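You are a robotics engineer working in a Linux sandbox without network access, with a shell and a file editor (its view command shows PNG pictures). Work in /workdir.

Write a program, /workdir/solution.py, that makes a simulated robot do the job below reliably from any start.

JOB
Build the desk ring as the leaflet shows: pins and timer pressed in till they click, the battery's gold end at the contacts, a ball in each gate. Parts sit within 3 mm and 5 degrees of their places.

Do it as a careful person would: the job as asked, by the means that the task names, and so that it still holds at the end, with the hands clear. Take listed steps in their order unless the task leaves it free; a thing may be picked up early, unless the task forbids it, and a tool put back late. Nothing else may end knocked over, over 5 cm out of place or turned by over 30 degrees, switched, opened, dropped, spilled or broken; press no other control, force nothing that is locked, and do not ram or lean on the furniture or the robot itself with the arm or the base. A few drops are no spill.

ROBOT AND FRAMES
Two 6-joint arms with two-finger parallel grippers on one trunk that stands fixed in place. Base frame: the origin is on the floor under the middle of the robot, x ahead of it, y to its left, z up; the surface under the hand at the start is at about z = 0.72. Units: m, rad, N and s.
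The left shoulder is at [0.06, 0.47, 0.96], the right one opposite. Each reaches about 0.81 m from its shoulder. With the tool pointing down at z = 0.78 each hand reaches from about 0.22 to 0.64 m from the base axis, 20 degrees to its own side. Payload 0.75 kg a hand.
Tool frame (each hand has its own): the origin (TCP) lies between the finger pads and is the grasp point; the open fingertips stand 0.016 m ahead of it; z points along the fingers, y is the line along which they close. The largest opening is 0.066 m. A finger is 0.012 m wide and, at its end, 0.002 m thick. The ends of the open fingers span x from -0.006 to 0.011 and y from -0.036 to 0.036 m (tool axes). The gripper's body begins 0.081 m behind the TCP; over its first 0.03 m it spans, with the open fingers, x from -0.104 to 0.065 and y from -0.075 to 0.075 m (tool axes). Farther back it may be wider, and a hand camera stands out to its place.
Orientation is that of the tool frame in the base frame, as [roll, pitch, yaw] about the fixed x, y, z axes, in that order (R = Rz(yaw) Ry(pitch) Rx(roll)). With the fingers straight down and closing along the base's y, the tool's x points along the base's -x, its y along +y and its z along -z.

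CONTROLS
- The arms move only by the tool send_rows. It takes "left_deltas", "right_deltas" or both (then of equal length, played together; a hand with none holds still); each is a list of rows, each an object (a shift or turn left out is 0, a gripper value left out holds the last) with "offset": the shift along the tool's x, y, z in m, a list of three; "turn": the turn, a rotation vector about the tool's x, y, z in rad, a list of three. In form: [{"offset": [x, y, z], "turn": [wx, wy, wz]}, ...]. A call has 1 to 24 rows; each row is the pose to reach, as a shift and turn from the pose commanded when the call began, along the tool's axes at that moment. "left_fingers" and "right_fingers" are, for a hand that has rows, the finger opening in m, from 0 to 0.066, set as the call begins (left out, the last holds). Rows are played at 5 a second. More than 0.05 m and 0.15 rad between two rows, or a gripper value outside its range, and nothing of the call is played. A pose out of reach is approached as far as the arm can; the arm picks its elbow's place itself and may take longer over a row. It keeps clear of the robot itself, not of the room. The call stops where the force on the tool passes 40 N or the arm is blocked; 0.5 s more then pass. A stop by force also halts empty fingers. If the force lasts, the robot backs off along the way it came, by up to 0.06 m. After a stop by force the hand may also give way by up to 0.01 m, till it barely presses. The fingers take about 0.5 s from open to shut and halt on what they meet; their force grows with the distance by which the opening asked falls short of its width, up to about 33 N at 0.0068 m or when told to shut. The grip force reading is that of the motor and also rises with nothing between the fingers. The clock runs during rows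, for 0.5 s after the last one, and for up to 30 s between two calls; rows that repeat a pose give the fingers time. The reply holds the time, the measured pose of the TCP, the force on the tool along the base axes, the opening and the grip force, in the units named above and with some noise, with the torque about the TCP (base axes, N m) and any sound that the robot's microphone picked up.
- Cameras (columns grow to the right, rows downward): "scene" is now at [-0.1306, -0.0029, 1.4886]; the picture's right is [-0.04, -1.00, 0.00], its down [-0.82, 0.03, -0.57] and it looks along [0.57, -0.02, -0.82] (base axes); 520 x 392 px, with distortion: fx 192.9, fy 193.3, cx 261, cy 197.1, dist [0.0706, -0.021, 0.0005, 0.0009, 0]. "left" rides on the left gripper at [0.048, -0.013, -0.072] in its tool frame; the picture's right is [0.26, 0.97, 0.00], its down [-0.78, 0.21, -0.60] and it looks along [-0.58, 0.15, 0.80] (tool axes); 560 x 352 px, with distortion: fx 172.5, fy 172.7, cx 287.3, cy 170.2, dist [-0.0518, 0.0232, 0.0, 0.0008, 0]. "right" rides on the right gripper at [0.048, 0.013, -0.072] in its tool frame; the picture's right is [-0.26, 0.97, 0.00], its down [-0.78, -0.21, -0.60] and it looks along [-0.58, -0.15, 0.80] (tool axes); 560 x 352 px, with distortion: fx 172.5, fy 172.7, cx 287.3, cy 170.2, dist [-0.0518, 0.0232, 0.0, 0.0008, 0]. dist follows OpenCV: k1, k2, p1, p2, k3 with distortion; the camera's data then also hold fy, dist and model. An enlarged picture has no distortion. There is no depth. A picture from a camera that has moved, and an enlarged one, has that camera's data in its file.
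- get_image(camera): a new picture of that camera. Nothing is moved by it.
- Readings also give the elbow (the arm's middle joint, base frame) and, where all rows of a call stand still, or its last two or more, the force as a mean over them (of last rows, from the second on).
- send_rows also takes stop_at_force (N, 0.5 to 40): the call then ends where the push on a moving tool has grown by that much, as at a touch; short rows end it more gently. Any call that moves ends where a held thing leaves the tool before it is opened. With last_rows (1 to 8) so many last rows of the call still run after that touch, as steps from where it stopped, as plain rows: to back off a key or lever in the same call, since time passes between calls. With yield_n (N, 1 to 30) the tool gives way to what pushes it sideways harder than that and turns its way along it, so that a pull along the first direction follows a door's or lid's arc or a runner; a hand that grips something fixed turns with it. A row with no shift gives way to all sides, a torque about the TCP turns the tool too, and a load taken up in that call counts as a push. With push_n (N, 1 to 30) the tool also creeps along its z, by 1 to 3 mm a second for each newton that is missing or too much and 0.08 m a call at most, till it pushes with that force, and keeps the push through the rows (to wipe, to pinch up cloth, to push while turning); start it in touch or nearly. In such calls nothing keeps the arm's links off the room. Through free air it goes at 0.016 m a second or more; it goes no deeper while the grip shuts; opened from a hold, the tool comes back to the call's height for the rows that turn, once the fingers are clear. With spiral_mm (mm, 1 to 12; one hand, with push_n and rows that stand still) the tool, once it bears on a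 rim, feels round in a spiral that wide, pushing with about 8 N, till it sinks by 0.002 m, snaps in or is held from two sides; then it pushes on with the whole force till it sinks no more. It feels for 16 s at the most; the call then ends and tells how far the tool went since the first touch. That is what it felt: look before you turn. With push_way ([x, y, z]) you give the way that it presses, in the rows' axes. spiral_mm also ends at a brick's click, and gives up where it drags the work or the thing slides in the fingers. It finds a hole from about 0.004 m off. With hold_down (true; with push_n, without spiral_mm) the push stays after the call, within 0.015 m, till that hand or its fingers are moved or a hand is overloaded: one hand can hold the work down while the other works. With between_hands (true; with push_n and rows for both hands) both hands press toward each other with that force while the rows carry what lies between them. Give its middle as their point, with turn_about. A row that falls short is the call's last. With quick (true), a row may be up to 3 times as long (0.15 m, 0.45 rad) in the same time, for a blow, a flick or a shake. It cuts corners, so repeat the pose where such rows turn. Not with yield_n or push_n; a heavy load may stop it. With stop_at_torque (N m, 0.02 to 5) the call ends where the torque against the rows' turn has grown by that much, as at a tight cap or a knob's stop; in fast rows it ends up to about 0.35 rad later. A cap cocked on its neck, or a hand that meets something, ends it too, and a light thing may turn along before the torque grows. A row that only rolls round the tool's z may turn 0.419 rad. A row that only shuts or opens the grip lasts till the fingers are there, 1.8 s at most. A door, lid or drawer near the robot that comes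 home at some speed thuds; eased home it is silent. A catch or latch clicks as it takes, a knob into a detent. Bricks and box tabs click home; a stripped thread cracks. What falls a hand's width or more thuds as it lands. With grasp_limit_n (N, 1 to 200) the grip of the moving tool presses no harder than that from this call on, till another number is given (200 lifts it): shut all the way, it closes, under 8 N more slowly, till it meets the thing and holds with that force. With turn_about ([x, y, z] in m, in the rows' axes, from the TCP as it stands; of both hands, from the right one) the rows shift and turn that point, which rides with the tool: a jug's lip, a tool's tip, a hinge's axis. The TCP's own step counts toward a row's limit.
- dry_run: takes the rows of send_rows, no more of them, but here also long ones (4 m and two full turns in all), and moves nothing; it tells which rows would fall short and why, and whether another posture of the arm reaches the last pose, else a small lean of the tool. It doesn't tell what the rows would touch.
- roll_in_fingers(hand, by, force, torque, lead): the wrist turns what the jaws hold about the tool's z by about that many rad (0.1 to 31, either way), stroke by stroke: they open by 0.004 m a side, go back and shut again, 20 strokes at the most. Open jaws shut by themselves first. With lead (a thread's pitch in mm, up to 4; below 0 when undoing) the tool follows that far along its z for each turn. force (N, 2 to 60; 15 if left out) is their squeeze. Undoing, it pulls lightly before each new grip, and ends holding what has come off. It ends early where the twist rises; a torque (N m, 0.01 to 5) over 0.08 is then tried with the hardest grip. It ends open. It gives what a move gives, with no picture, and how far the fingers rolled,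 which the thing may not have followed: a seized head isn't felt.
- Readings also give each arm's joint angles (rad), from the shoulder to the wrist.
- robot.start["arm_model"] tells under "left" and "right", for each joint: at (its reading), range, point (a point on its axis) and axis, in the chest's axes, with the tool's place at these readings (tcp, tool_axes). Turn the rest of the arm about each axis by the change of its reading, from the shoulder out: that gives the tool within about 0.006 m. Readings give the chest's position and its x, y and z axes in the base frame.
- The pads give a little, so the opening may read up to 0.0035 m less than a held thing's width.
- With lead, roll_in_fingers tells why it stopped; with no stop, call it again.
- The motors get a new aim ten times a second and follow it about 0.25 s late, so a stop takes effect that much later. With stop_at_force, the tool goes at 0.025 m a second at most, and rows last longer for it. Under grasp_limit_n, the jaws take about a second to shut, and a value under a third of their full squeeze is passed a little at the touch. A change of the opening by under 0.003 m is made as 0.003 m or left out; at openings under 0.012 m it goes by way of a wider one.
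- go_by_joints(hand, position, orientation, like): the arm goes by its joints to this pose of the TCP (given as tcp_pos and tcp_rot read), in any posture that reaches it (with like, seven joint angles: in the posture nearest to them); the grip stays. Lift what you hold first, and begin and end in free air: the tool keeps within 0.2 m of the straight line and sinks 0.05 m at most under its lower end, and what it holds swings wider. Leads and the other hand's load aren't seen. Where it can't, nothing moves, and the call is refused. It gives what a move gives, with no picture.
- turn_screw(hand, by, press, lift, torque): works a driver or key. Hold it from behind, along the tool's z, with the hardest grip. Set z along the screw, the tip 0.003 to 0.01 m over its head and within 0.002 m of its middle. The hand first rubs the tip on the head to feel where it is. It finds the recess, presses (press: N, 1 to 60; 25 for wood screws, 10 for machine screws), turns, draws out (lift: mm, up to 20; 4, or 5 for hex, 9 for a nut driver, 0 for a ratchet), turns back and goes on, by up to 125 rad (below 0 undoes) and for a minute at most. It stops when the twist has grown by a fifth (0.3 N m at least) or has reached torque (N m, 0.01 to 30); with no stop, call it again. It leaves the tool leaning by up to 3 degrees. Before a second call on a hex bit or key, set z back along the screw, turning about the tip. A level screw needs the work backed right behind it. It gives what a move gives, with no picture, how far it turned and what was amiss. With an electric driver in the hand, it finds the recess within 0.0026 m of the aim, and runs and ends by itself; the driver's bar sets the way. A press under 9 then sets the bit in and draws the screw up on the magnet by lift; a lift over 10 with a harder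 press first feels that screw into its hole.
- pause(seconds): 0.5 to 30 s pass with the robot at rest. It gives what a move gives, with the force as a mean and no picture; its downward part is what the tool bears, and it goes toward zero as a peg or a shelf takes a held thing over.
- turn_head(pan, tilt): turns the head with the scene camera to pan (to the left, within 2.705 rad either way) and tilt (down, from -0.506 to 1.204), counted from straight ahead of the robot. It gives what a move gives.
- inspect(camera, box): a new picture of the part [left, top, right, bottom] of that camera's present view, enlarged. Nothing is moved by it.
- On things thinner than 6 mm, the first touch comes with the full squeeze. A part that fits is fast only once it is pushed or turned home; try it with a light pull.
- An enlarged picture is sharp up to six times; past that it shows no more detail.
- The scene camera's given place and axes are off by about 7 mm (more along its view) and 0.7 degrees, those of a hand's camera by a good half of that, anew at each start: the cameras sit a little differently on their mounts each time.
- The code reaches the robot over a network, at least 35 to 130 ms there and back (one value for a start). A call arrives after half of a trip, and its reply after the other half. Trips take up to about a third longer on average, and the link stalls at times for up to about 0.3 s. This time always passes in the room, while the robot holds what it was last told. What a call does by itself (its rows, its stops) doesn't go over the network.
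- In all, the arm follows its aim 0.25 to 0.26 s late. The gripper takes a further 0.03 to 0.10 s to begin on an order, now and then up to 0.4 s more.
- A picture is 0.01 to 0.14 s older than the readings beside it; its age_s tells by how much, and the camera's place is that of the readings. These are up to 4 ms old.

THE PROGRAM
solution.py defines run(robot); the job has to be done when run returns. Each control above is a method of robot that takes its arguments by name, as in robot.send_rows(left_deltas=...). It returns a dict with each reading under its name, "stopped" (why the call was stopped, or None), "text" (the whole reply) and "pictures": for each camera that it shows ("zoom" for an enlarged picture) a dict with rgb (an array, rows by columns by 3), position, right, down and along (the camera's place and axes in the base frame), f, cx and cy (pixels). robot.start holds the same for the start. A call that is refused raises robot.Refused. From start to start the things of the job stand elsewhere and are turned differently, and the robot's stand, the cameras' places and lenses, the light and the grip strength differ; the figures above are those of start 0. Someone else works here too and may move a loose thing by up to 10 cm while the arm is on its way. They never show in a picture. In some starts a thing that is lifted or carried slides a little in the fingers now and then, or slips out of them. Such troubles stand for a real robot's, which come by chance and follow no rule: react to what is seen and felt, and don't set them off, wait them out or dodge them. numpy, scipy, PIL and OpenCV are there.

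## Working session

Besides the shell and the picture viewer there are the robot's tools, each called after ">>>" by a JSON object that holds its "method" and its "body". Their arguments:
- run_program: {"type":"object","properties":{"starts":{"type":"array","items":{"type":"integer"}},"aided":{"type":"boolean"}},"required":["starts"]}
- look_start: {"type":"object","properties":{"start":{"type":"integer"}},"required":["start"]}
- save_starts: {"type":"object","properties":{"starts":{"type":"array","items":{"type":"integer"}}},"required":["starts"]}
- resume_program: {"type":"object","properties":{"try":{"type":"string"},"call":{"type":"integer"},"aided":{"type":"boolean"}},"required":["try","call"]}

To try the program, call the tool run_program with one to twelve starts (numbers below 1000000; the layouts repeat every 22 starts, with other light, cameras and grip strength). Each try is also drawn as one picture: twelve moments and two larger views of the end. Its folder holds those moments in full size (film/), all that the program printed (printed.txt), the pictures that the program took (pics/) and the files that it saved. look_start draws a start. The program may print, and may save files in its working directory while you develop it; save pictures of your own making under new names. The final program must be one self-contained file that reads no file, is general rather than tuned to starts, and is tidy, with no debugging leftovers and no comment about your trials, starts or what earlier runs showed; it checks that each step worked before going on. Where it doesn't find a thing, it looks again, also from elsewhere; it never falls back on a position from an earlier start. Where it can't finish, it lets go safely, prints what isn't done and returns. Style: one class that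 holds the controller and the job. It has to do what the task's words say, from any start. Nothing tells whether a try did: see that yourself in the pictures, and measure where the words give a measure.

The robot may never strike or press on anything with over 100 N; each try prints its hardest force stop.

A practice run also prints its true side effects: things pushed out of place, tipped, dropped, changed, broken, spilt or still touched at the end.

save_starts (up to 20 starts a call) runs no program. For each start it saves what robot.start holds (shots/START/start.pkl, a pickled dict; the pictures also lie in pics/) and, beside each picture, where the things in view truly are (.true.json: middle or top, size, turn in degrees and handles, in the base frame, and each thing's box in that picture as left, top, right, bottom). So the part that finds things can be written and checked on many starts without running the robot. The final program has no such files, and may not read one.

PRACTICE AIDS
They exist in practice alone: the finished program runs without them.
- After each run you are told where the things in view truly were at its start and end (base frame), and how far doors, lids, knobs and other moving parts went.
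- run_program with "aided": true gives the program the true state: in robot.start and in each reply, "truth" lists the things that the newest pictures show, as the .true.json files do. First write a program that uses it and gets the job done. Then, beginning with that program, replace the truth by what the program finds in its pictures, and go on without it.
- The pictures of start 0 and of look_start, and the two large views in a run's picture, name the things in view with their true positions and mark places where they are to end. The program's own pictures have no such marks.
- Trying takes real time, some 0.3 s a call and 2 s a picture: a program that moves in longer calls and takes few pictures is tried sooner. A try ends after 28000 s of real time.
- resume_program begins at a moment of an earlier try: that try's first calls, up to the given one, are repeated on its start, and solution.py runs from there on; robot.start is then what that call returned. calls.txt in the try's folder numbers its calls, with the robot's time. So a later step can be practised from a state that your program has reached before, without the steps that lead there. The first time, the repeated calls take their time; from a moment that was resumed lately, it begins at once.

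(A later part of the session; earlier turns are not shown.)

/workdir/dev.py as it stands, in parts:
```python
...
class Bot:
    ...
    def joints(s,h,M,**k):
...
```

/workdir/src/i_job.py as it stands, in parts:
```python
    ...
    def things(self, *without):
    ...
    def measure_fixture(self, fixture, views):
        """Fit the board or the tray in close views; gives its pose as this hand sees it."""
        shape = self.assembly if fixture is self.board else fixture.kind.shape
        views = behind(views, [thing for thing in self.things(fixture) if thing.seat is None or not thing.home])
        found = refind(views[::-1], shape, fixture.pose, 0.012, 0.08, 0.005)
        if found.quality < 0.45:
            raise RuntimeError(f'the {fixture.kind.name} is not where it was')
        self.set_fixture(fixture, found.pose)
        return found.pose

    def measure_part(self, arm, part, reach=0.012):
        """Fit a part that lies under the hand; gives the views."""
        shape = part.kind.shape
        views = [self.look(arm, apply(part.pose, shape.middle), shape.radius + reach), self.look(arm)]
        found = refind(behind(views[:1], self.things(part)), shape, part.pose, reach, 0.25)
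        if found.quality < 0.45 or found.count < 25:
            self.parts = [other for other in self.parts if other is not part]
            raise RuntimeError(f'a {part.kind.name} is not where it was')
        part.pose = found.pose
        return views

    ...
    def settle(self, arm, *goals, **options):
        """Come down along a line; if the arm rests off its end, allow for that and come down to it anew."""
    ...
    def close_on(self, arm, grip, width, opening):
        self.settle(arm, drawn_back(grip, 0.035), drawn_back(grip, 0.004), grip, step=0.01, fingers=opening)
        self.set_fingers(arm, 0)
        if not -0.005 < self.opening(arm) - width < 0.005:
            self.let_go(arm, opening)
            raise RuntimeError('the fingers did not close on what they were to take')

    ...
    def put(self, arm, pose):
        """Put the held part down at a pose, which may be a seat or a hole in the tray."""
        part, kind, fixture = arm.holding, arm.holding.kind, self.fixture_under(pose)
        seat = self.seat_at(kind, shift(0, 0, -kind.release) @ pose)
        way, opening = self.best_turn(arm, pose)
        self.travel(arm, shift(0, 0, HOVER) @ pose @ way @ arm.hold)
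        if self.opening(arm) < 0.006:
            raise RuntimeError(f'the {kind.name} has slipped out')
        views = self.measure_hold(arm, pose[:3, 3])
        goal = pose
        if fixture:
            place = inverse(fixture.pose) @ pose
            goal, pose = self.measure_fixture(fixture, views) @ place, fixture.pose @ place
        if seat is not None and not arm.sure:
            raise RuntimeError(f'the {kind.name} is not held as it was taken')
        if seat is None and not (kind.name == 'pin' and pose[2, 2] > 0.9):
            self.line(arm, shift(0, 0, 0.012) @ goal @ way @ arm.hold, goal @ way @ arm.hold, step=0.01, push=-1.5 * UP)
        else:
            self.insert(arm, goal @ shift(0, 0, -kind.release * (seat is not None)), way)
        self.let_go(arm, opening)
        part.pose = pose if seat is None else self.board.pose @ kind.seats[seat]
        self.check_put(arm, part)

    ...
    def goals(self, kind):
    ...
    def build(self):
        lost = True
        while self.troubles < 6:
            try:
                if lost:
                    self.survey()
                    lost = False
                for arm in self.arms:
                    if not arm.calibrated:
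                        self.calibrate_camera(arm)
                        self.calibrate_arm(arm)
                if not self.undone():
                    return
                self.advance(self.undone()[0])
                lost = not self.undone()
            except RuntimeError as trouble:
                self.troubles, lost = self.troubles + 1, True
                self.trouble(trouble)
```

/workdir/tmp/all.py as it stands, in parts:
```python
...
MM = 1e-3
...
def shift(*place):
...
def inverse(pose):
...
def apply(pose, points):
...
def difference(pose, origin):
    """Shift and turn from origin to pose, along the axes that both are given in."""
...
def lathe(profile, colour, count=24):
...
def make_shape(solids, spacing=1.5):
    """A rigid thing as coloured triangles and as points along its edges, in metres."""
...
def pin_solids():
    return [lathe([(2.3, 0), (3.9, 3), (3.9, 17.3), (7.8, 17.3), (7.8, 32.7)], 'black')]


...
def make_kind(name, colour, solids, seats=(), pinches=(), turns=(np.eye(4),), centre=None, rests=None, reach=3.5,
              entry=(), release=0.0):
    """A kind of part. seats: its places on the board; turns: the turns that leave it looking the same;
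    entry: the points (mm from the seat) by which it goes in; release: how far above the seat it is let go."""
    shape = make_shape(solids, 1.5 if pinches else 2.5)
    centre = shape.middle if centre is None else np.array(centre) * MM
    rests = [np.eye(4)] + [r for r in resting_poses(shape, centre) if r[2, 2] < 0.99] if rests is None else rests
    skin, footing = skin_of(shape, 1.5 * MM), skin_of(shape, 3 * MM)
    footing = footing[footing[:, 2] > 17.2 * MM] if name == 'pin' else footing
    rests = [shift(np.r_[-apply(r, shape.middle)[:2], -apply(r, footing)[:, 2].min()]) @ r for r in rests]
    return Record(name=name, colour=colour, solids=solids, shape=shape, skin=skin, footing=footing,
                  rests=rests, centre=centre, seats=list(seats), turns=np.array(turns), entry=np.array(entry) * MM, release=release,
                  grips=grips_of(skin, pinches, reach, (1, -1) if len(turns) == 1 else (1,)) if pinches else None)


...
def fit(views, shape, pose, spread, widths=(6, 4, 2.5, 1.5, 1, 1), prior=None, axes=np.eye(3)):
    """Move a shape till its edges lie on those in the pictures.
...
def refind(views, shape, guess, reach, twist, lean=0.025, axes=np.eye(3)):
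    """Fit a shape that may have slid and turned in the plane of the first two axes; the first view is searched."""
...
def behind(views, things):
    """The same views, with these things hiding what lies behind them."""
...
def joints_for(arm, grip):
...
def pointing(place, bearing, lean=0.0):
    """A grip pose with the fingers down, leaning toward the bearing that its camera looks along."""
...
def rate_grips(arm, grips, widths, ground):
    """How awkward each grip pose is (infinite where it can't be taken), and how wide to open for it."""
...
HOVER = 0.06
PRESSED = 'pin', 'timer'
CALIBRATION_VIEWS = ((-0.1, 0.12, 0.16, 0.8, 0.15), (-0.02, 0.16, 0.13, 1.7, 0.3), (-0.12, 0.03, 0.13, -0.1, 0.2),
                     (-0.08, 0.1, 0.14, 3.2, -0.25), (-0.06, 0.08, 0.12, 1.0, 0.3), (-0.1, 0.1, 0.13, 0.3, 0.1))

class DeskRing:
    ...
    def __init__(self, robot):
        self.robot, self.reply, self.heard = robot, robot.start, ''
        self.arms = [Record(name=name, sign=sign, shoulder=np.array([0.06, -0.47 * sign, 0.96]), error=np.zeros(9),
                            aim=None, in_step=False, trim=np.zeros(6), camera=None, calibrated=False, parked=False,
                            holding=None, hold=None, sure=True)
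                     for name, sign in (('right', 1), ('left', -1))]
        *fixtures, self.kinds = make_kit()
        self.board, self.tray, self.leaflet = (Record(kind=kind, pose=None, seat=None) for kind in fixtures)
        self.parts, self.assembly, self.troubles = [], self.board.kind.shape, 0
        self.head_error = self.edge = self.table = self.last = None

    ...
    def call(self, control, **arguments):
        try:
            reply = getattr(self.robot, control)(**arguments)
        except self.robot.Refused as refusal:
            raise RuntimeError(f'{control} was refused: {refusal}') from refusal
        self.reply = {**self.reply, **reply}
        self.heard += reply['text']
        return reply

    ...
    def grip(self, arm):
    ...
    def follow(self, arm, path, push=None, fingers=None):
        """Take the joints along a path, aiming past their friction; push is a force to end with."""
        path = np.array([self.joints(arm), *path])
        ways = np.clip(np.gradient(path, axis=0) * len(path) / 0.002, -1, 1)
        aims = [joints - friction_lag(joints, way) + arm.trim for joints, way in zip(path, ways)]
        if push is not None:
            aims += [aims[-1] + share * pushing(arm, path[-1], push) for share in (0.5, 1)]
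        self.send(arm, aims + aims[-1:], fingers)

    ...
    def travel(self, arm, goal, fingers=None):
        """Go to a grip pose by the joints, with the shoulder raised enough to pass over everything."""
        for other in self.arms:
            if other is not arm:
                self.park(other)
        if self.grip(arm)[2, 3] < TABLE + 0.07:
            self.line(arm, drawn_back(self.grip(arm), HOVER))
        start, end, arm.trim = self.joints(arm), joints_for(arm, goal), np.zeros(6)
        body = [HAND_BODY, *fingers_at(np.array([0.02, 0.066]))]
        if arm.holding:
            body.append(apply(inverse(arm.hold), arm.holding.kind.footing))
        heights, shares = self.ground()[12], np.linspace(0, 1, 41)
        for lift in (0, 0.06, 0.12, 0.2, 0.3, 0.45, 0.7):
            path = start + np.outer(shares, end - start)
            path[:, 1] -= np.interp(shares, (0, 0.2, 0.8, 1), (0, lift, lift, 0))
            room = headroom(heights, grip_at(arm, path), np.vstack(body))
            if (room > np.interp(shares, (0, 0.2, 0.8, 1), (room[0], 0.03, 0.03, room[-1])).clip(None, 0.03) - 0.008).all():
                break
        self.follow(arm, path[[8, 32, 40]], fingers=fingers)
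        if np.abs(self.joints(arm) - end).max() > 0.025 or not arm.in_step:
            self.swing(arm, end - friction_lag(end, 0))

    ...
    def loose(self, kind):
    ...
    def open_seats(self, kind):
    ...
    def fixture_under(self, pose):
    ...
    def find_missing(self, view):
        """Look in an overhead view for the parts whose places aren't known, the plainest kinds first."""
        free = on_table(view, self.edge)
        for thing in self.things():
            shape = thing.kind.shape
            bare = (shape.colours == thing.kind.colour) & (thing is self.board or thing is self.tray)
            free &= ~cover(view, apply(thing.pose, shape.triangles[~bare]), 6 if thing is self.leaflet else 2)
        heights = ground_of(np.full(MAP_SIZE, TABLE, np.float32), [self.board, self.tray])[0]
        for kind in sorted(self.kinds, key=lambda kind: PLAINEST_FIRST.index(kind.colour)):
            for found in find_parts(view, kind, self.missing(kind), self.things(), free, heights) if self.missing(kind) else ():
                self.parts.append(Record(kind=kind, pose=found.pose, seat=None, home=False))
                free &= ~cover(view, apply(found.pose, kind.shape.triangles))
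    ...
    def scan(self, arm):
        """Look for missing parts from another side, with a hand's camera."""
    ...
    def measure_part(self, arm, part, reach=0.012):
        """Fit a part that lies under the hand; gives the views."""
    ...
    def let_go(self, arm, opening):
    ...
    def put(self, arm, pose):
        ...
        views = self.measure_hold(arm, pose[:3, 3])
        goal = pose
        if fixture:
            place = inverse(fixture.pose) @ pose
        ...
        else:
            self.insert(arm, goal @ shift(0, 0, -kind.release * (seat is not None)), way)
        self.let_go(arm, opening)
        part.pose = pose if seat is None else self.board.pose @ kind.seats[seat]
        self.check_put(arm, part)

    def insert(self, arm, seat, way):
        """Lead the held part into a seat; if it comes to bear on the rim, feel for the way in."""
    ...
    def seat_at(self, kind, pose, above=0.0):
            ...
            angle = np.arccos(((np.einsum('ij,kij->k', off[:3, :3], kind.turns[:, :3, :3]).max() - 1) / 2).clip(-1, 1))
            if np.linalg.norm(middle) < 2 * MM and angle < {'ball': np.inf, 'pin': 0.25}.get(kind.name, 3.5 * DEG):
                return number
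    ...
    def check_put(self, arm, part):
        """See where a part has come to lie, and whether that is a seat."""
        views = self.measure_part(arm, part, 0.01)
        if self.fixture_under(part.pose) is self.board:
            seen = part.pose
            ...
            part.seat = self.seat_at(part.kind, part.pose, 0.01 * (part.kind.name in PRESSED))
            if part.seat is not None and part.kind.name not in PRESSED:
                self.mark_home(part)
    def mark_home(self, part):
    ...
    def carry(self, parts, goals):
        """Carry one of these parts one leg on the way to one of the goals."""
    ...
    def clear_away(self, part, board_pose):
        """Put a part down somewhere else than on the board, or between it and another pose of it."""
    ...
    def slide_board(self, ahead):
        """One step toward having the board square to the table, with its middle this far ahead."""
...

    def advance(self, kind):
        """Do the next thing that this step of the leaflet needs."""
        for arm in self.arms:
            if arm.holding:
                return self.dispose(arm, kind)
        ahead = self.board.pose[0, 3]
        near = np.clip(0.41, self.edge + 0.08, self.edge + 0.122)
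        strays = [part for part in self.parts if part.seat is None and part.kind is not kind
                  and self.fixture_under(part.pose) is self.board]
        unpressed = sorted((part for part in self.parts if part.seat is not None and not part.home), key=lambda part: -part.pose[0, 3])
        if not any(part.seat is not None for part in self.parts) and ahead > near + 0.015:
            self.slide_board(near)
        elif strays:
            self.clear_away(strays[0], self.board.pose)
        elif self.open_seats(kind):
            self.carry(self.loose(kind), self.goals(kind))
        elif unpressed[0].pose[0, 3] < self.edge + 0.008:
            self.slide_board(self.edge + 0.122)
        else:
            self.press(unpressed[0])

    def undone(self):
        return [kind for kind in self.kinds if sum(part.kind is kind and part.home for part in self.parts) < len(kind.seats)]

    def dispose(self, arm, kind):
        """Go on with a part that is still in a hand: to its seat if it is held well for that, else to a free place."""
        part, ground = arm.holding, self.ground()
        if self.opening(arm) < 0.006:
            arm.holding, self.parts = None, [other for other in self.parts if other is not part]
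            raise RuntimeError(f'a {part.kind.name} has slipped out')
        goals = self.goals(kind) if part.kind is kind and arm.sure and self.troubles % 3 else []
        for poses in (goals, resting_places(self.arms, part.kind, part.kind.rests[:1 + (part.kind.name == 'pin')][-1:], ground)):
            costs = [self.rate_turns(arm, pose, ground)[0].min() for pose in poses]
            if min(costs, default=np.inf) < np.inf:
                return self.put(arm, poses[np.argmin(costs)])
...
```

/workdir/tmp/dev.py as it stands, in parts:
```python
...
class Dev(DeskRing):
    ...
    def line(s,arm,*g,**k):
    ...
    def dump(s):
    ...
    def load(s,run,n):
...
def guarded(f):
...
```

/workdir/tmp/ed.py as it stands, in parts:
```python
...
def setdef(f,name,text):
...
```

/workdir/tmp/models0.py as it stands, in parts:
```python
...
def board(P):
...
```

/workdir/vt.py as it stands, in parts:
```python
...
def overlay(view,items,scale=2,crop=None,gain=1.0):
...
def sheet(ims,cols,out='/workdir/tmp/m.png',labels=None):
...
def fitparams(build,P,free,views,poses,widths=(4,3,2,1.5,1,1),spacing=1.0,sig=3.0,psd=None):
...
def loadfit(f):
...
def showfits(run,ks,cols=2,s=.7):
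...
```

View /workdir/tmp/m.png

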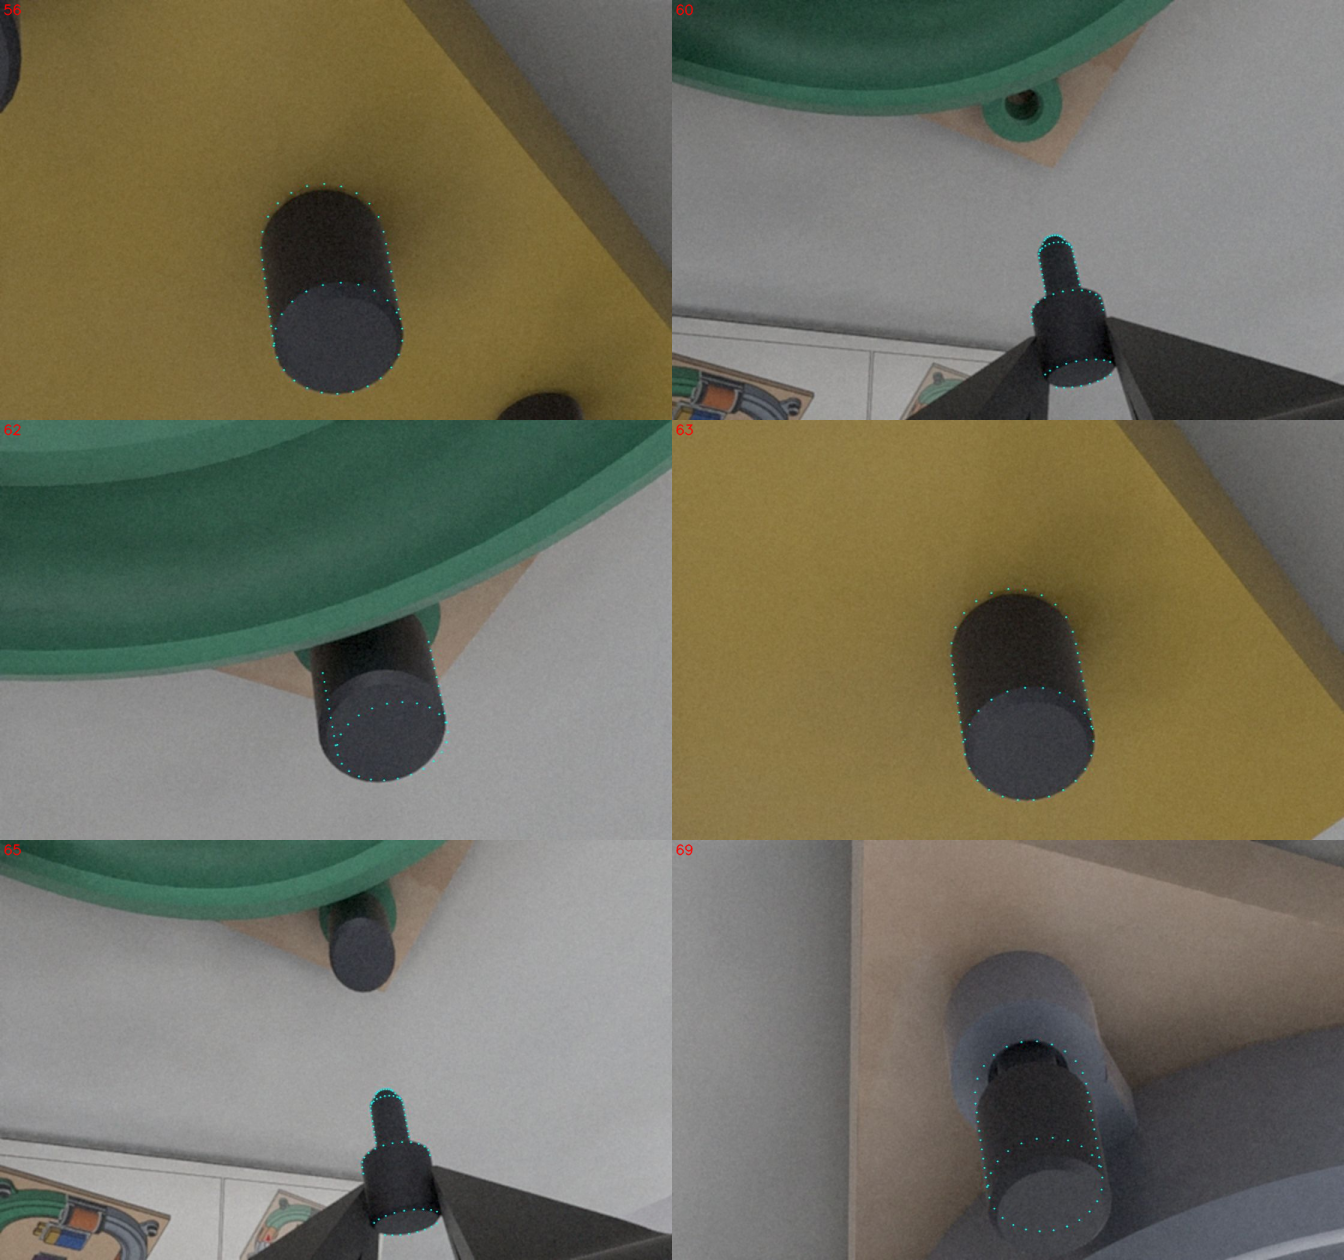

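```bash
cd /workdir; cat > tmp/fitpin.py <<'EOF'
from vt import *
def build(P):
    return [lathe([(P['rt'],P['z0']),(P['rs'],P['zt']),(P['rs'],P['zh']),(P['rh']-P['b0'],P['zh']),(P['rh'],P['zh']+P['b0']),(P['rh'],32.7-P['b1']),(P['rh']-P['b2'],32.7)],'black')]
P=dict(rt=2.3,z0=0,rs=3.9,zt=3,zh=17.3,rh=7.8,b0=.8,b1=1,b2=1)
V=[];X=[]
S=make_shape(build(P),.7)
for run,k,dz in [('5',56,0),('5',60,0),('5',62,8),('5',63,0),('5',65,0),('5',67,0),('5',69,8),('15',52,0),('15',56,0),('15',58,8)]:
    d=loadfit(f'runs/017_start{run}/fits/{k:03d}.pkl'); g=shift(0,0,dz*MM)@(d['guess'] if dz else d['pose'])
    f=refind(d['views'][:1],S,g,.008,.1) if dz else fit(d['views'][:1],S,g,[.002]*3+[.03]*3)
    print(run,k,round(f.quality,2),f.count,difference(f.pose,g)*1e3)
    V.append(d['views'][0]);X.append(f.pose)
P,X=fitparams(build,P,list(P),V,X,spacing=.7,psd=[.003,.003,.001,.03,.03,.03])
S=make_shape(build(P),.7)
for v,x in zip(V,X): f=fit([v],S,x,[.002]*3+[.03]*3); print(round(f.quality,2),f.count,end=' | ')
sheet([overlay(v,[(S,x)],2,(380,380),1.6) for v,x in zip(V,X)][:8],4)
EOF
PYTHONPATH=. python tmp/fitpin.py
```

```text
Traceback (most recent call last):
  File "/workdir/tmp/fitpin.py", line 1, in <module>
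    from vt import *
  File "/workdir/vt.py", line 5, in <module>
    open('/workdir/tmp/all.py','w').write(_src); exec(compile(_src,'/workdir/tmp/all.py','exec'))
                                                 ~~~~^^^^^^^^^^^^^^^^^^^^^^^^^^^^^^^^^^^^^^^^^^^^
  File "/workdir/tmp/all.py", line 4, in <module>
    import cv2
ModuleNotFoundError: No module named 'cv2'
```

```bash
cd /workdir; echo $PYTHONPATH; PYTHONPATH=$PYTHONPATH:. python tmp/fitpin.py
```

```text
5 56 0.61 207 [0.0689 0.2616 1.2017 3.8414 3.1129 1.7341]
5 60 0.65 212 [ -0.8752  -0.8052   0.9454   5.883  -37.5492   1.1938]
5 62 0.45 162 [-7.6119 -5.0893  0.6699  4.8038 -1.8283 14.3628]
5 63 0.62 207 [ 0.222   0.5765  1.4329  8.4611  2.9782 -4.1801]
5 65 0.67 219 [ -0.7585  -0.5213   0.753   16.8887 -23.1296   0.5774]
5 67 0.62 219 [ 0.6441 -1.1299  0.8003 37.1272  8.5796  0.5933]
5 69 0.5 213 [ 0.9877 -2.6526  1.8924  0.9283 -1.2205 -6.1816]
15 52 0.51 215 [0.1167 0.3573 1.4545 0.2752 3.0802 2.9743]
15 56 0.58 188 [-1.1179 -0.8558  1.3758  4.3844 -9.1767 -0.0079]
15 58 0.54 175 [ -0.4464  -1.6269   0.6382  -4.7812   4.516  -15.4837]
[0.73, 0.81, 0.52, 0.74, 0.79, 0.7, 0.56, 0.65, 0.7, 0.58] rt=2.16(0.16) z0=-0.15(0.23) rs=3.85(0.02) zt=2.28(0.15) zh=17.03(0.19) rh=7.80(0.03) b0=0.27(0.18) b1=1.11(0.02) b2=0.91(0.01)
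0.72 200 | 0.81 202 | 0.53 162 | 0.74 200 | 0.8 218 | 0.7 214 | 0.56 200 | 0.66 209 | 0.7 181 | 0.59 174 | 
```

View /workdir/tmp/m.png

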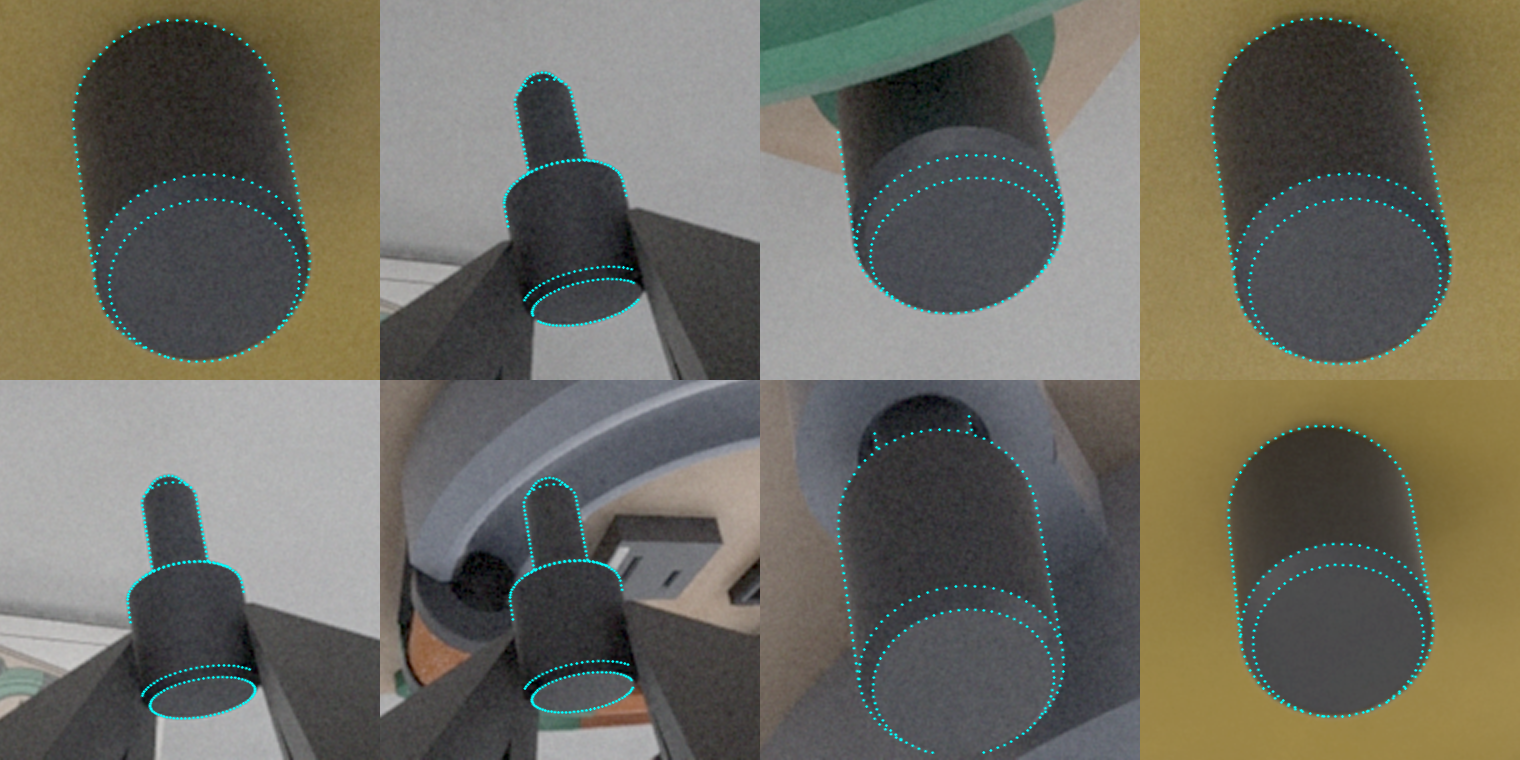

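```bash
cd /workdir; cat > tmp/e1.py <<'EOF'
from tmp.ed import *
rep('c',"lathe([(2.3, 0), (3.9, 3), (3.9, 17.3), (7.8, 17.3), (7.8, 32.7)], 'black')","lathe([(2.2, 0), (3.85, 2.3), (3.85, 17.3), (7.8, 17.3), (7.8, 31.7), (6.9, 32.8)], 'black')",
 "shape = make_shape(solids, 1.5 if pinches else 2.5)","shape = make_shape(solids, 0.9 if name == 'pin' else 1.5 if pinches else 2.5)")
rep('h',"aim=None, in_step=False, trim=np.zeros(6), camera=None, calibrated=False, parked=False,\n                            holding=None, hold=None, sure=True)",
 "aim=None, in_step=False, camera=None, calibrated=False, parked=False, holding=None,\n                            hold=None, sure=True)",
 " + arm.trim for"," for","start, end, arm.trim = self.joints(arm), joints_for(arm, goal), np.zeros(6)","start, end = self.joints(arm), joints_for(arm, goal)")
setdef('i','settle','''
    def approach(self, arm, *goals, **options):
        """Come down along a line on which nothing should be met."""
        self.line(arm, *goals, **options)
        if np.linalg.norm((goals[-1] - self.grip(arm))[:3, 3]) > 0.007:
            raise RuntimeError(f'something is in the way of the {arm.name} hand')
''')
s=open('/workdir/src/i_job.py').read().replace('self.settle(','self.approach('); open('/workdir/src/i_job.py','w').write(s)
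rep('i',"part.pose = pose if seat is None else self.board.pose @ kind.seats[seat]","part.pose = pose if seat is None or kind.name in PRESSED else self.board.pose @ kind.seats[seat]",
 "found = refind(behind(views[:1], self.things(part)), shape, part.pose, reach, 0.25)\n        if found.quality < 0.45 or",
 "found = refind(behind(views[:1], self.things(part)), shape, part.pose, reach, 0.25, 0.05)\n        if found.quality < 0.4 or",
 "        if found.quality < 0.45:\n            raise RuntimeError(f'the {fixture","        if found.quality < 0.4:\n            raise RuntimeError(f'the {fixture")
EOF
python tmp/e1.py; cat > solution.py <<'EOF'
exec(open('/workdir/tmp/dev.py').read())
os.environ['KEEP']='1'
def run(robot):
    j=Dev(robot); j.load('017_start5',243)
    guarded(j.build)
EOF
sed -i 's/lost = True$/lost = self.table is None/' src/i_job.py; grep -n "lost = " src/i_job.py; ls runs/017_start5/state | sort -n | tr '\n' ' '; sed -n 240,246p runs/017_start5/calls.txt | cut -c1-150
```

```text
394:        lost = self.table is None
399:                    lost = False
407:                lost = not self.undone()
409:                self.troubles, lost = self.troubles + 1, True
pics.pkl 38.pkl 51.pkl 71.pkl 92.pkl 109.pkl 125.pkl 145.pkl 162.pkl 182.pkl 201.pkl 222.pkl 243.pkl 279.pkl 305.pkl 330.pkl 345.pkl 360.pkl 240 474.0 s send_rows
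241 475.8 s send_rows
242 475.9 s inspect
243 476.1 s get_image
244 487.6 s send_rows
245 490.4 s send_rows
246 491.2 s go_by_joints
```

>>> {"method": "resume_program", "body": {"try": "017_start5", "call": 243, "aided": true}}

```text
start 5: the program ran to its end; ended at 661 s after 138 calls; force stops 0; side effects: none; picture: runs/019_start5/film.png
truly, at the start (base frame, m): ring board middle [0.514, -0.065, 0.732], turned -92.0 degrees; coil block middle [0.579, -0.264, 0.743], turned -179.0 degrees; gate block middle [0.547, -0.341, 0.735], turned -105.0 degrees; coil block middle [0.702, -0.414, 0.743], turned -122.0 degrees; gate block middle [0.502, -0.461, 0.735], turned -177.0 degrees; grey ring curve middle [0.432, 0.198, 0.734], turned 166.0 degrees; green ring curve middle [0.44, 0.399, 0.734], turned 23.0 degrees; grey ring curve middle [0.591, 0.15, 0.734], turned -63.0 degrees; green ring curve middle [0.577, 0.376, 0.734], turned 95.0 degrees; runner ball middle [0.34, -0.184, 0.728], turned -8.0 degrees; runner ball middle [0.325, -0.305, 0.728], turned 25.0 degrees; battery pack middle [0.446, 0.28, 0.729], turned 0.0 degrees; ring pin middle [0.421, -0.244, 0.74], turned -89.0 degrees; ring pin middle [0.422, -0.292, 0.74], turned -89.0 degrees; ring pin middle [0.422, -0.34, 0.74], turned -89.0 degrees; ring pin middle [0.423, -0.388, 0.74], turned -89.0 degrees
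truly, at the end (base frame, m): ring board middle [0.409, -0.037, 0.732], turned -91.0 degrees; coil block middle [0.506, -0.039, 0.757], turned -92.0 degrees; gate block middle [0.412, 0.06, 0.749], turned 179.0 degrees; coil block middle [0.312, -0.034, 0.757], turned 89.0 degrees; gate block middle [0.407, -0.134, 0.749], turned 179.0 degrees; grey ring curve middle [0.488, -0.119, 0.748], turned -136.0 degrees; green ring curve middle [0.327, -0.116, 0.748], turned 134.0 degrees; grey ring curve middle [0.331, 0.046, 0.748], turned 44.0 degrees; green ring curve middle [0.492, 0.042, 0.748], turned -46.0 degrees; runner ball middle [0.34, -0.184, 0.728], turned -8.0 degrees; runner ball middle [0.325, -0.305, 0.728], turned 25.0 degrees; battery pack middle [0.446, 0.28, 0.729], turned 0.0 degrees; ring pin middle [0.311, 0.066, 0.746], turned 164.0 degrees; ring pin middle [0.508, -0.139, 0.748], turned -137.0 degrees; ring pin middle [0.512, 0.062, 0.742], turned 71.0 degrees; ring pin middle [0.307, -0.135, 0.742], turned -44.0 degrees
324 the pin did not click
337 no hand can get a pin to its place
348 no hand can get a pin to its place
359 no hand can get a pin to its place
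370 no hand can get a pin to its place
381 no hand can get a pin to its place
calls 381 cpu 35 MB 539 undone ['pin', 'timer', 'battery', 'ball']
```

```bash
cd /workdir; grep -v neighbours runs/019_start5/log.txt | cut -c1-220 | head -90
```

```text
[243 8s] LEG pin right cost 4.3 from [ 422.2 -344.7  722.7] tilt 37 w 15.6 hold [-7.3  0.  38. ] to [509.9  56.1 732.1]
[245 8s]   travel left [ 300.  600. 1030.] [ 0.1  0.1 -5. ][-0.6  0.7 -0.1]
[247 8s]   travel right [ 425.7 -338.3  820.7] [-2.2 -2.  -2. ][ 0.3  0.2 -0.1]
[249 8s]   fit#1 part pin q0.74 n142 [-3.4  1.4  1.6][0.3 0.8 2.2]
[250 9s]   line approach [-0.5 -0.1 -1.4][ 0.1 -0.  -0.2] F [-1.8 -1.6  1.3] w29.7 
[252 9s]   line take [-0.5  1.1 -1.8][ 0.5 -0.  -0.3] F [ 1.4  1.4 -2.9] w14.2 
[254 9s]   travel right [504.6  51.  830.1] [-2.5 -1.9 -3.4][-0.   0.4 -0.1]
[256 9s]   fit#5 hold pin q0.83 n137 [0.5 0.5 1.4][-0.  -0.1 -0. ]
[256 9s]   fit#6 fixture board q0.54 n490 [ 2.1  1.3 -0.8][ 0.  -0.  -1.1]
[257 10s]   line approach [-1.6 -2.3 -1.8][ 0.1  0.1 -0.3] F [-2.2 -3.4  2.4] w14.2 
[258 10s]   line insert [-1.1  1.2  4.9][ 0.6  0.  -0.3] F [-7.  -7.1  7.1] w14.2 None
[259 10s]   !! send_rows stopped in row 2 (right hand): it sank and bears again, or is held from two sides; the commanded pose is now the measured one the right tool went since the first touch: [0.0006, 0.0008, -0.0056] 
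[261 10s]   line let_go [-1.5 -1.4 -8.2][-0.9  0.5 -0.1] F [-0.3  0.2 -2.6] w29.4 
[263 10s]   fit#7 part pin q0.72 n133 [-3.  -0.2 -0.5][-0.7  0.4  1.8]
[263 10s]   fit#8 fixture board q0.50 n365 [-0.1 -1.6 -0.8][-0.1  0.1  1. ]
[263 10s] PUT pin seat 1 [-1.2 -0.5  8.6][-0.6  0.3  0.8]
[263 11s] LEG pin right cost 0.1 from [ 418.8 -392.2  722.7] tilt 0 w 15.6 hold [ 0.   0.  36.5] to [ 308.3 -142.7  732.1]
[265 11s]   travel right [ 418.8 -392.2  819.2] [ 0.   0.4 -2.8][-0.2  0.3  0.1]
[267 11s]   fit#9 part pin q0.62 n148 [-0.7  0.   2.3][ 0.1  0.5 -1.4]
[268 11s]   line approach [0.6 1.3 0.8][ 0.2 -0.   0. ] F [0.7 0.2 1.2] w29.4 
[270 11s]   line take [-1.2 -0.7 -3. ][-0.   0.5 -0.1] F [-0.7 -0.1 -2.4] w14.2 
[271 11s]   travel right [ 308.3 -142.7  828.6] [-0.4 -3.8  0.7][-0.1  0.1  0.2]
[273 11s]   fit#11 hold pin q0.74 n112 [-0.1  0.1 -0.8][ 0.2 -0.5  0. ]
[273 12s]   fit#12 fixture board q0.62 n500 [-3.7  3.6 -0.2][0.1 0.1 0.1]
[274 12s]   line approach [ 0.1 -0.5 -0.4][-0.  -0.  -0.1] F [-2.2 -3.2  1.8] w14.2 
[275 12s]   line insert [-0.4  0.4  2.2][-0.  -0.  -0.1] F [-2.6  0.1  4. ] w14.2 None
[276 12s]   !! send_rows stopped in row 2 (right hand): it sank and bears again, or is held from two sides; the commanded pose is now the measured one the right tool went since the first touch: [0.0004, 0.0006, -0.0051] 
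[278 12s]   line let_go [-1.2 -2.4 -5.5][-0.4  0.2 -0.1] F [-0.3 -0.1 -2.5] w29.4 
[280 12s]   fit#13 part pin q0.53 n148 [-1.7  0.1 -1. ][ 0.4 -0.7 -3.9]
[280 13s]   fit#14 fixture board q0.61 n434 [ 0.3  0.1 -0.7][ 0.1  0.1 -0.1]
[280 13s] PUT pin seat 3 [-1.9 -0.2  7.7][ 0.3 -0.8 -3.8]
[280 13s] LEG pin right cost 0.1 from [ 417.3 -296.3  722.7] tilt 0 w 15.6 hold [ 0.   0.  36.5] to [ 506.  -141.7  732.1]
[282 13s]   travel right [ 417.3 -296.3  819.2] [-0.8 -0.4 -3.9][-0.2  0.3 -0.1]
[284 13s]   fit#15 part pin q0.62 n148 [0.3 0.  2.2][-0.   0.5  1.2]
[285 13s]   line approach [-0.2 -0.7 -0.6][-0.2  0.1  0.1] F [-0.5  0.4  0.9] w29.4 
[287 14s]   line take [-1.7 -1.2 -4.3][-0.2  0.4  0.2] F [-1.4 -0.4 -2.7] w14.5 
[288 14s]   travel right [ 506.  -141.7  828.6] [-0.4  0.4 -1.2][-0.1 -0.1  0.1]
[290 14s]   fit#18 hold pin q0.73 n121 [ 0.1 -0.3  1.1][-1.4  0.4  0. ]
[290 14s]   fit#19 fixture board q0.72 n862 [-1.2 -2.8  0.2][0.1 0.2 0.1]
[291 14s]   line approach [-0.3  1.6 -0.9][-0.1 -0.1 -0.2] F [1.7 0.4 0.2] w14.5 
[292 14s]   line insert [0.2 0.9 0.9][-0.1  0.  -0.2] F [-2.6 -0.7  5.4] w14.5 None
[294 14s]   line let_go [ 0.1 -0.5 -5.1][-0.5  0.3 -0. ] F [-0.6 -0.5 -3.2] w29.4 
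[296 14s]   fit#20 part pin q0.58 n146 [-0.   0.8  1.5][ 0.4  0.  -7.2]
[296 15s]   fit#21 fixture board q0.67 n614 [-0.3 -0.1  0.1][0.  0.  0.2]
[296 15s] PUT pin seat 0 [-0.1  0.6  9.4][ 0.4 -0.  -7.3]
[296 15s] LEG pin right cost 0.5 from [ 417.1 -248.8  722.7] tilt 7 w 15.6 hold [ 1.6  0.  40.4] to [305.5  58.5 732.1]
[297 15s]   travel right [ 418.2 -247.7  823.1] [ 0.2  0.2 -2. ][-0.2  0.2  0.1]
[299 15s]   fit#22 part pin q0.67 n146 [-0.1 -1.   2.3][-0.   0.5  1.7]
[300 15s]   line approach [ 0.6  0.1 -0.6][-0.  -0.1 -0.3] F [2.1 0.5 1.3] w29.4 
[302 15s]   line take [ 0.  -0.1 -2.8][-0.3  0.2 -0.1] F [ 0.1 -0.9 -2. ] w14.5 
[303 15s]   travel right [306.3  57.2 832.5] [-0.4 -1.9 -0.4][-0.1  0.2  0.2]
[305 16s]   fit#24 hold pin q0.71 n105 [0.  0.1 0.8][-0.5  0.1 -0. ]
[305 16s]   fit#25 fixture board q0.65 n545 [3.7 3.3 0.1][ 0.1 -0.  -0.2]
[306 16s]   line approach [1.7 2.4 2.5][ 0.7 -0.5  0.2] F [1.  1.3 0.8] w14.5 
[307 16s]   line insert [0.3 0.9 5.5][ 0.5 -0.1 -0.1] F [-0.1 -1.8  4.6] w14.5 None
[308 16s]   !! send_rows stopped in row 2 (right hand): it sank and bears again, or is held from two sides; the commanded pose is now the measured one the right tool went since the first touch: [0.0, 0.0001, -0.0067] / s
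[310 16s]   line let_go [-0.4 -2.3 -5.8][-0.7  0.1 -0.2] F [-0.7 -1.1 -3. ] w29.4 
[312 16s]   fit#26 part pin q0.75 n146 [-0.2  0.8  0.3][-0.3 -0.1  2. ]
[312 17s]   fit#27 fixture board q0.64 n444 [-0.3 -0.1  0.1][-0.1  0.  -0.1]
[312 17s] PUT pin seat 2 [-0.   0.7  8.3][-0.2 -0.2  2. ]
[314 17s]   travel right [ 300. -600. 1030.] [ 0.5 -0.  -3.2][ 0.4  0.5 -0.2]
[317 17s]   travel left [505.9  60.4 820.6] [-1.8 -0.4  0.1][ 0.   0.1 -0.2]
[319 17s]   fit#28 part pin q0.68 n140 [-0.9 -0.7  1.2][-0.2 -0.  -2.1]
[320 17s]   line approach [-0.5  0.3 -0.3][-0.1 -0.1 -0.4] F [ 0.8 -2.2  0.7] w0.0 
[321 17s]   !! send_rows None heard: snap
[321 17s]   line press [-2.6  1.1 -7.1][ 0.6  0.5 -0. ] F [-4.9  3.2 14.2] w0.0 [ -0.  -0. -10.]
[322 17s]   line press [-1.2  1.  -7.4][ 0.   0.4 -0.1] F [ 6.4 -8.5 16.4] w0.0 [ -0.  -0. -20.]
[323 17s]   line press [-3.5  4.1 -8.2][1.1 0.9 0. ] F [ 3.1 -2.9 29.5] w0.0 [ -0.  -0. -30.]
[324 17s]   line press [-2.1  1.4 -5.3][ 0.5  0.5 -0. ] F [-1.1  0.7 -2.6] w0.0 
[324 17s] TROUBLE the pin did not click
[326 17s]   travel left [ 300.  600. 1030.] [ 0.1  0.5 -4.6][-0.6  0.5 -0.2]
[337 21s] SURVEY edge 0.291 board [408.7 -39.5] -91 missing [] [('batt', 435, 273, 738), ('time', 335, -377, 725), ('pin', 310, 63, 732), ('pin', 508, -141, 734), ('pin', 305, -139, 732), ('ball', 325, -311, 728), ('ball
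[337 21s] TROUBLE no hand can get a pin to its place
[348 28s] SURVEY edge 0.291 board [408.7 -39.5] -91 missing [] [('batt', 435, 273, 738), ('pin', 310, 63, 732), ('pin', 508, -141, 734), ('pin', 305, -139, 732), ('ball', 325, -311, 728), ('ball', 339, -190, 728), ('pin'
[348 28s] TROUBLE no hand can get a pin to its place
[359 30s] SURVEY edge 0.291 board [408.7 -39.5] -91 missing [] [('batt', 435, 273, 738), ('pin', 310, 63, 732), ('pin', 508, -141, 734), ('pin', 305, -139, 732), ('ball', 325, -311, 728), ('ball', 339, -190, 728), ('pin'
[359 30s] TROUBLE no hand can get a pin to its place
[370 32s] SURVEY edge 0.291 board [408.7 -39.5] -91 missing [] [('batt', 435, 273, 738), ('pin', 310, 63, 732), ('pin', 508, -141, 734), ('pin', 305, -139, 732), ('ball', 325, -311, 728), ('ball', 339, -190, 728), ('pin'
[370 32s] TROUBLE no hand can get a pin to its place
[381 35s] SURVEY edge 0.291 board [408.7 -39.5] -91 missing [] [('batt', 435, 273, 738), ('pin', 310, 63, 732), ('pin', 508, -141, 734), ('pin', 305, -139, 732), ('ball', 325, -311, 728), ('ball', 339, -190, 728), ('pin'
[381 35s] TROUBLE no hand can get a pin to its place
```

```bash
cd /workdir; grep "!!" runs/019_start5/log.txt | cut -c1-12,150-420; python -c "
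from vt import *
showfits('019_start5',[7,13,20,26],cols=2,s=.55)"
```

```text
[259 10s]   e the right tool went since the first touch: [0.0006, 0.0008, -0.0056] / stopped in row 2 (right hand): it sank and bears again, or is held from two sides; the commanded pose is now the measured one
[276 12s]   e the right tool went since the first touch: [0.0004, 0.0006, -0.0051] / heard: snap / stopped in row 2 (right hand): it sank and bears again, or is held from two sides; the commanded pose is now the measured one
[308 16s]   e the right tool went since the first touch: [0.0, 0.0001, -0.0067] / stopped in row 2 (right hand): it sank and bears again, or is held from two sides; the commanded pose is now the measured one
[321 17s]   
```

View /workdir/tmp/m.png

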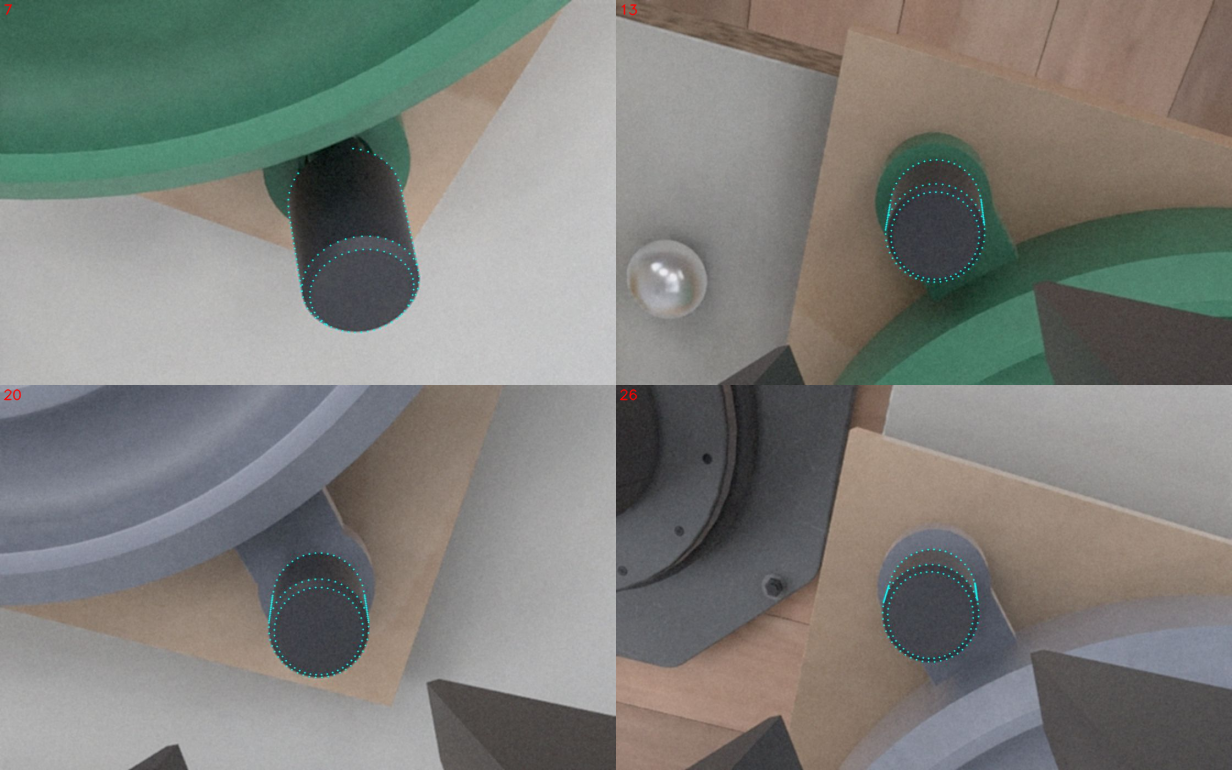

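```bash
cd /workdir; cat > tmp/e2.py <<'EOF'
from tmp.ed import *
rep('c',"(7.8, 17.3), (7.8, 31.7), (6.9, 32.8)]","(7.95, 17.3), (7.95, 31.7), (7, 32.8)]")
rep('h',"PRESSED = 'pin', 'timer'\n","PRESSED = 'pin', 'timer'\nSEAT_PLAY = {'pin': (4.5 * MM, 0.25), 'ball': (2.5 * MM, np.inf)}\n",
 "self.robot, self.reply, self.heard = robot, robot.start, ''","self.robot, self.reply, self.clicked = robot, robot.start, False",
 "        self.heard += reply['text']\n","        self.clicked |= 'snap' in reply['text'] or 'click' in reply['text']\n")
rep('i',"seat=None, home=False))","seat=None, home=False, examined=False))",
"""            self.insert(arm, goal @ shift(0, 0, -kind.release * (seat is not None)), way)
        self.let_go(arm, opening)
        part.pose = pose if seat is None or kind.name in PRESSED else self.board.pose @ kind.seats[seat]
        self.check_put(arm, part)
""","""            self.insert(arm, goal @ shift(0, 0, -kind.release * (seat is not None)), way)
        self.let_go(arm, opening)
        down = seat is not None and (self.clicked or kind.name not in PRESSED)
        part.pose = self.board.pose @ kind.seats[seat] if down else pose
        self.check_put(arm, part)
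""",
"        goal = pose\n        if fixture:","        goal, self.clicked = pose, False\n        if fixture:",
"            if np.linalg.norm(middle) < 2 * MM and angle < {'ball': np.inf, 'pin': 0.25}.get(kind.name, 3.5 * DEG):",
"            if (np.array([np.linalg.norm(middle), angle]) < SEAT_PLAY.get(kind.name, (2 * MM, 3.5 * DEG))).all():",
"        views = self.measure_part(arm, part, 0.01)\n","        views, part.examined = self.measure_part(arm, part, 0.01), True\n",
"if part.seat is not None and part.kind.name not in PRESSED:","if part.seat is not None and (self.clicked or part.kind.name not in PRESSED):")
setdef('i','press','''
    def hand_over(self, part, height):
        """The handiest arm and pose for shut fingertips at this height over the top of a part."""
        top = np.r_[apply(part.pose, part.kind.shape.middle)[:2], apply(part.pose, part.kind.shape.corners)[:, 2].max()]
        tips = np.array([pointing(top + height * UP, bearing, lean) @ shift(0, 0, -0.0155)
                         for bearing in np.arange(24) * np.pi / 12 for lean in np.arange(-4, 7) * 0.12])
        ground = self.ground(part)
        costs = np.array([rate_grips(arm, shift(0, 0, -0.004) @ tips, np.full(len(tips), -0.005), ground)[0] for arm in self.arms])
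        if costs.min() == np.inf:
            raise RuntimeError(f'no hand can get over the {part.kind.name}')
        number, best = np.unravel_index(costs.argmin(), costs.shape)
        return self.arms[number], tips[best]

    def examine(self, part):
        """Take a close look at a part that may be in a seat."""
        arm, pose = self.hand_over(part, 0.045)
        self.travel(arm, pose, fingers=0.06)
        self.clicked = False
        self.check_put(arm, part)

    def press(self, part):
        """Push a pin or the timer home with shut fingers, till it clicks or is all the way down."""
        arm, tip = self.hand_over(part, 0)
        held = inverse(part.pose) @ tip
        self.travel(arm, shift(0, 0, 0.04) @ tip, fingers=0.04)
        before = apply(part.pose, part.kind.shape.middle)
        self.measure_part(arm, part, 0.008)
        tip = shift(apply(part.pose, part.kind.shape.middle) - before) @ tip
        self.approach(arm, shift(0, 0, 0.02) @ tip, shift(0, 0, 0.006) @ tip, step=0.005, fingers=0)
        self.clicked = False
        for force in (10, 18, 26):
            if not self.clicked:
                self.line(arm, tip, push=-force * UP)
        short = (self.grip(arm) - self.board.pose @ part.kind.seats[part.seat] @ held)[2, 3]
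        self.line(arm, shift(0, 0, 0.045) @ tip)
        if not self.clicked and abs(short) > 2.5 * MM:
            raise RuntimeError(f'the {part.kind.name} did not click')
        self.mark_home(part)
''')
setdef('i','advance','''
    def advance(self, kind):
        """Do the next thing that this step of the leaflet needs."""
        for arm in self.arms:
            if arm.holding:
                return self.dispose(arm, kind)
        ahead = self.board.pose[0, 3]
        near = np.clip(0.41, self.edge + 0.08, self.edge + 0.122)
        aboard = [part for part in self.parts if part.seat is None and self.fixture_under(part.pose) is self.board]
        unsure = [part for part in aboard if not part.examined]
        strays = [part for part in aboard if part.kind is not kind]
        unpressed = [part for part in self.parts if part.seat is not None and not part.home]
        if unsure:
            self.examine(unsure[0])
        elif not any(part.seat is not None for part in self.parts) and ahead > near + 0.015:
            self.slide_board(near)
        elif strays:
            self.clear_away(strays[0], self.board.pose)
        elif unpressed:
            self.press(unpressed[0])
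        elif kind.name == 'timer' and ahead < self.edge + 0.11:
            self.slide_board(self.edge + 0.122)
        elif self.loose(kind):
            self.carry(self.loose(kind), self.goals(kind))
        else:
            self.look_for(kind)

    def look_for(self, kind):
        for arm in self.arms:
            if not self.loose(kind):
                self.scan(arm)
        if not self.loose(kind):
            raise RuntimeError(f'a {kind.name} is nowhere to be seen')
''')
EOF
python tmp/e2.py; python - <<'EOF'
import pickle
for n in (243,): 
    f=f'/workdir/runs/017_start5/state/{n}.pkl'; D=pickle.load(open(f,'rb'))
    for p in D['parts']: p['examined']=False
    pickle.dump(D,open(f,'wb'))
EOF
```

```text
(no output)
```

```bash
cd /workdir; cat > tmp/e3.py <<'EOF'
from tmp.ed import *
rep('i',"""        elif unpressed:
            self.press(unpressed[0])
        elif kind.name == 'timer' and ahead < self.edge + 0.11:
            self.slide_board(self.edge + 0.122)
        elif self.loose(kind):
            self.carry(self.loose(kind), self.goals(kind))
        else:
            self.look_for(kind)
""","""        elif self.open_seats(kind) and not self.loose(kind):
            self.look_for(kind)
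        elif self.open_seats(kind) and (kind.name != 'timer' or ahead > self.edge + 0.11):
            self.carry(self.loose(kind), self.goals(kind))
        elif unpressed and unpressed[0].pose[0, 3] > self.edge + 0.008:
            self.press(unpressed[0])
        else:
            self.slide_board(self.edge + 0.122)
""","unpressed = [part for part in self.parts if part.seat is not None and not part.home]","unpressed = sorted((part for part in self.parts if part.seat is not None and not part.home), key=lambda part: -part.pose[0, 3])")
EOF
python tmp/e3.py
```

```text
(no output)
```

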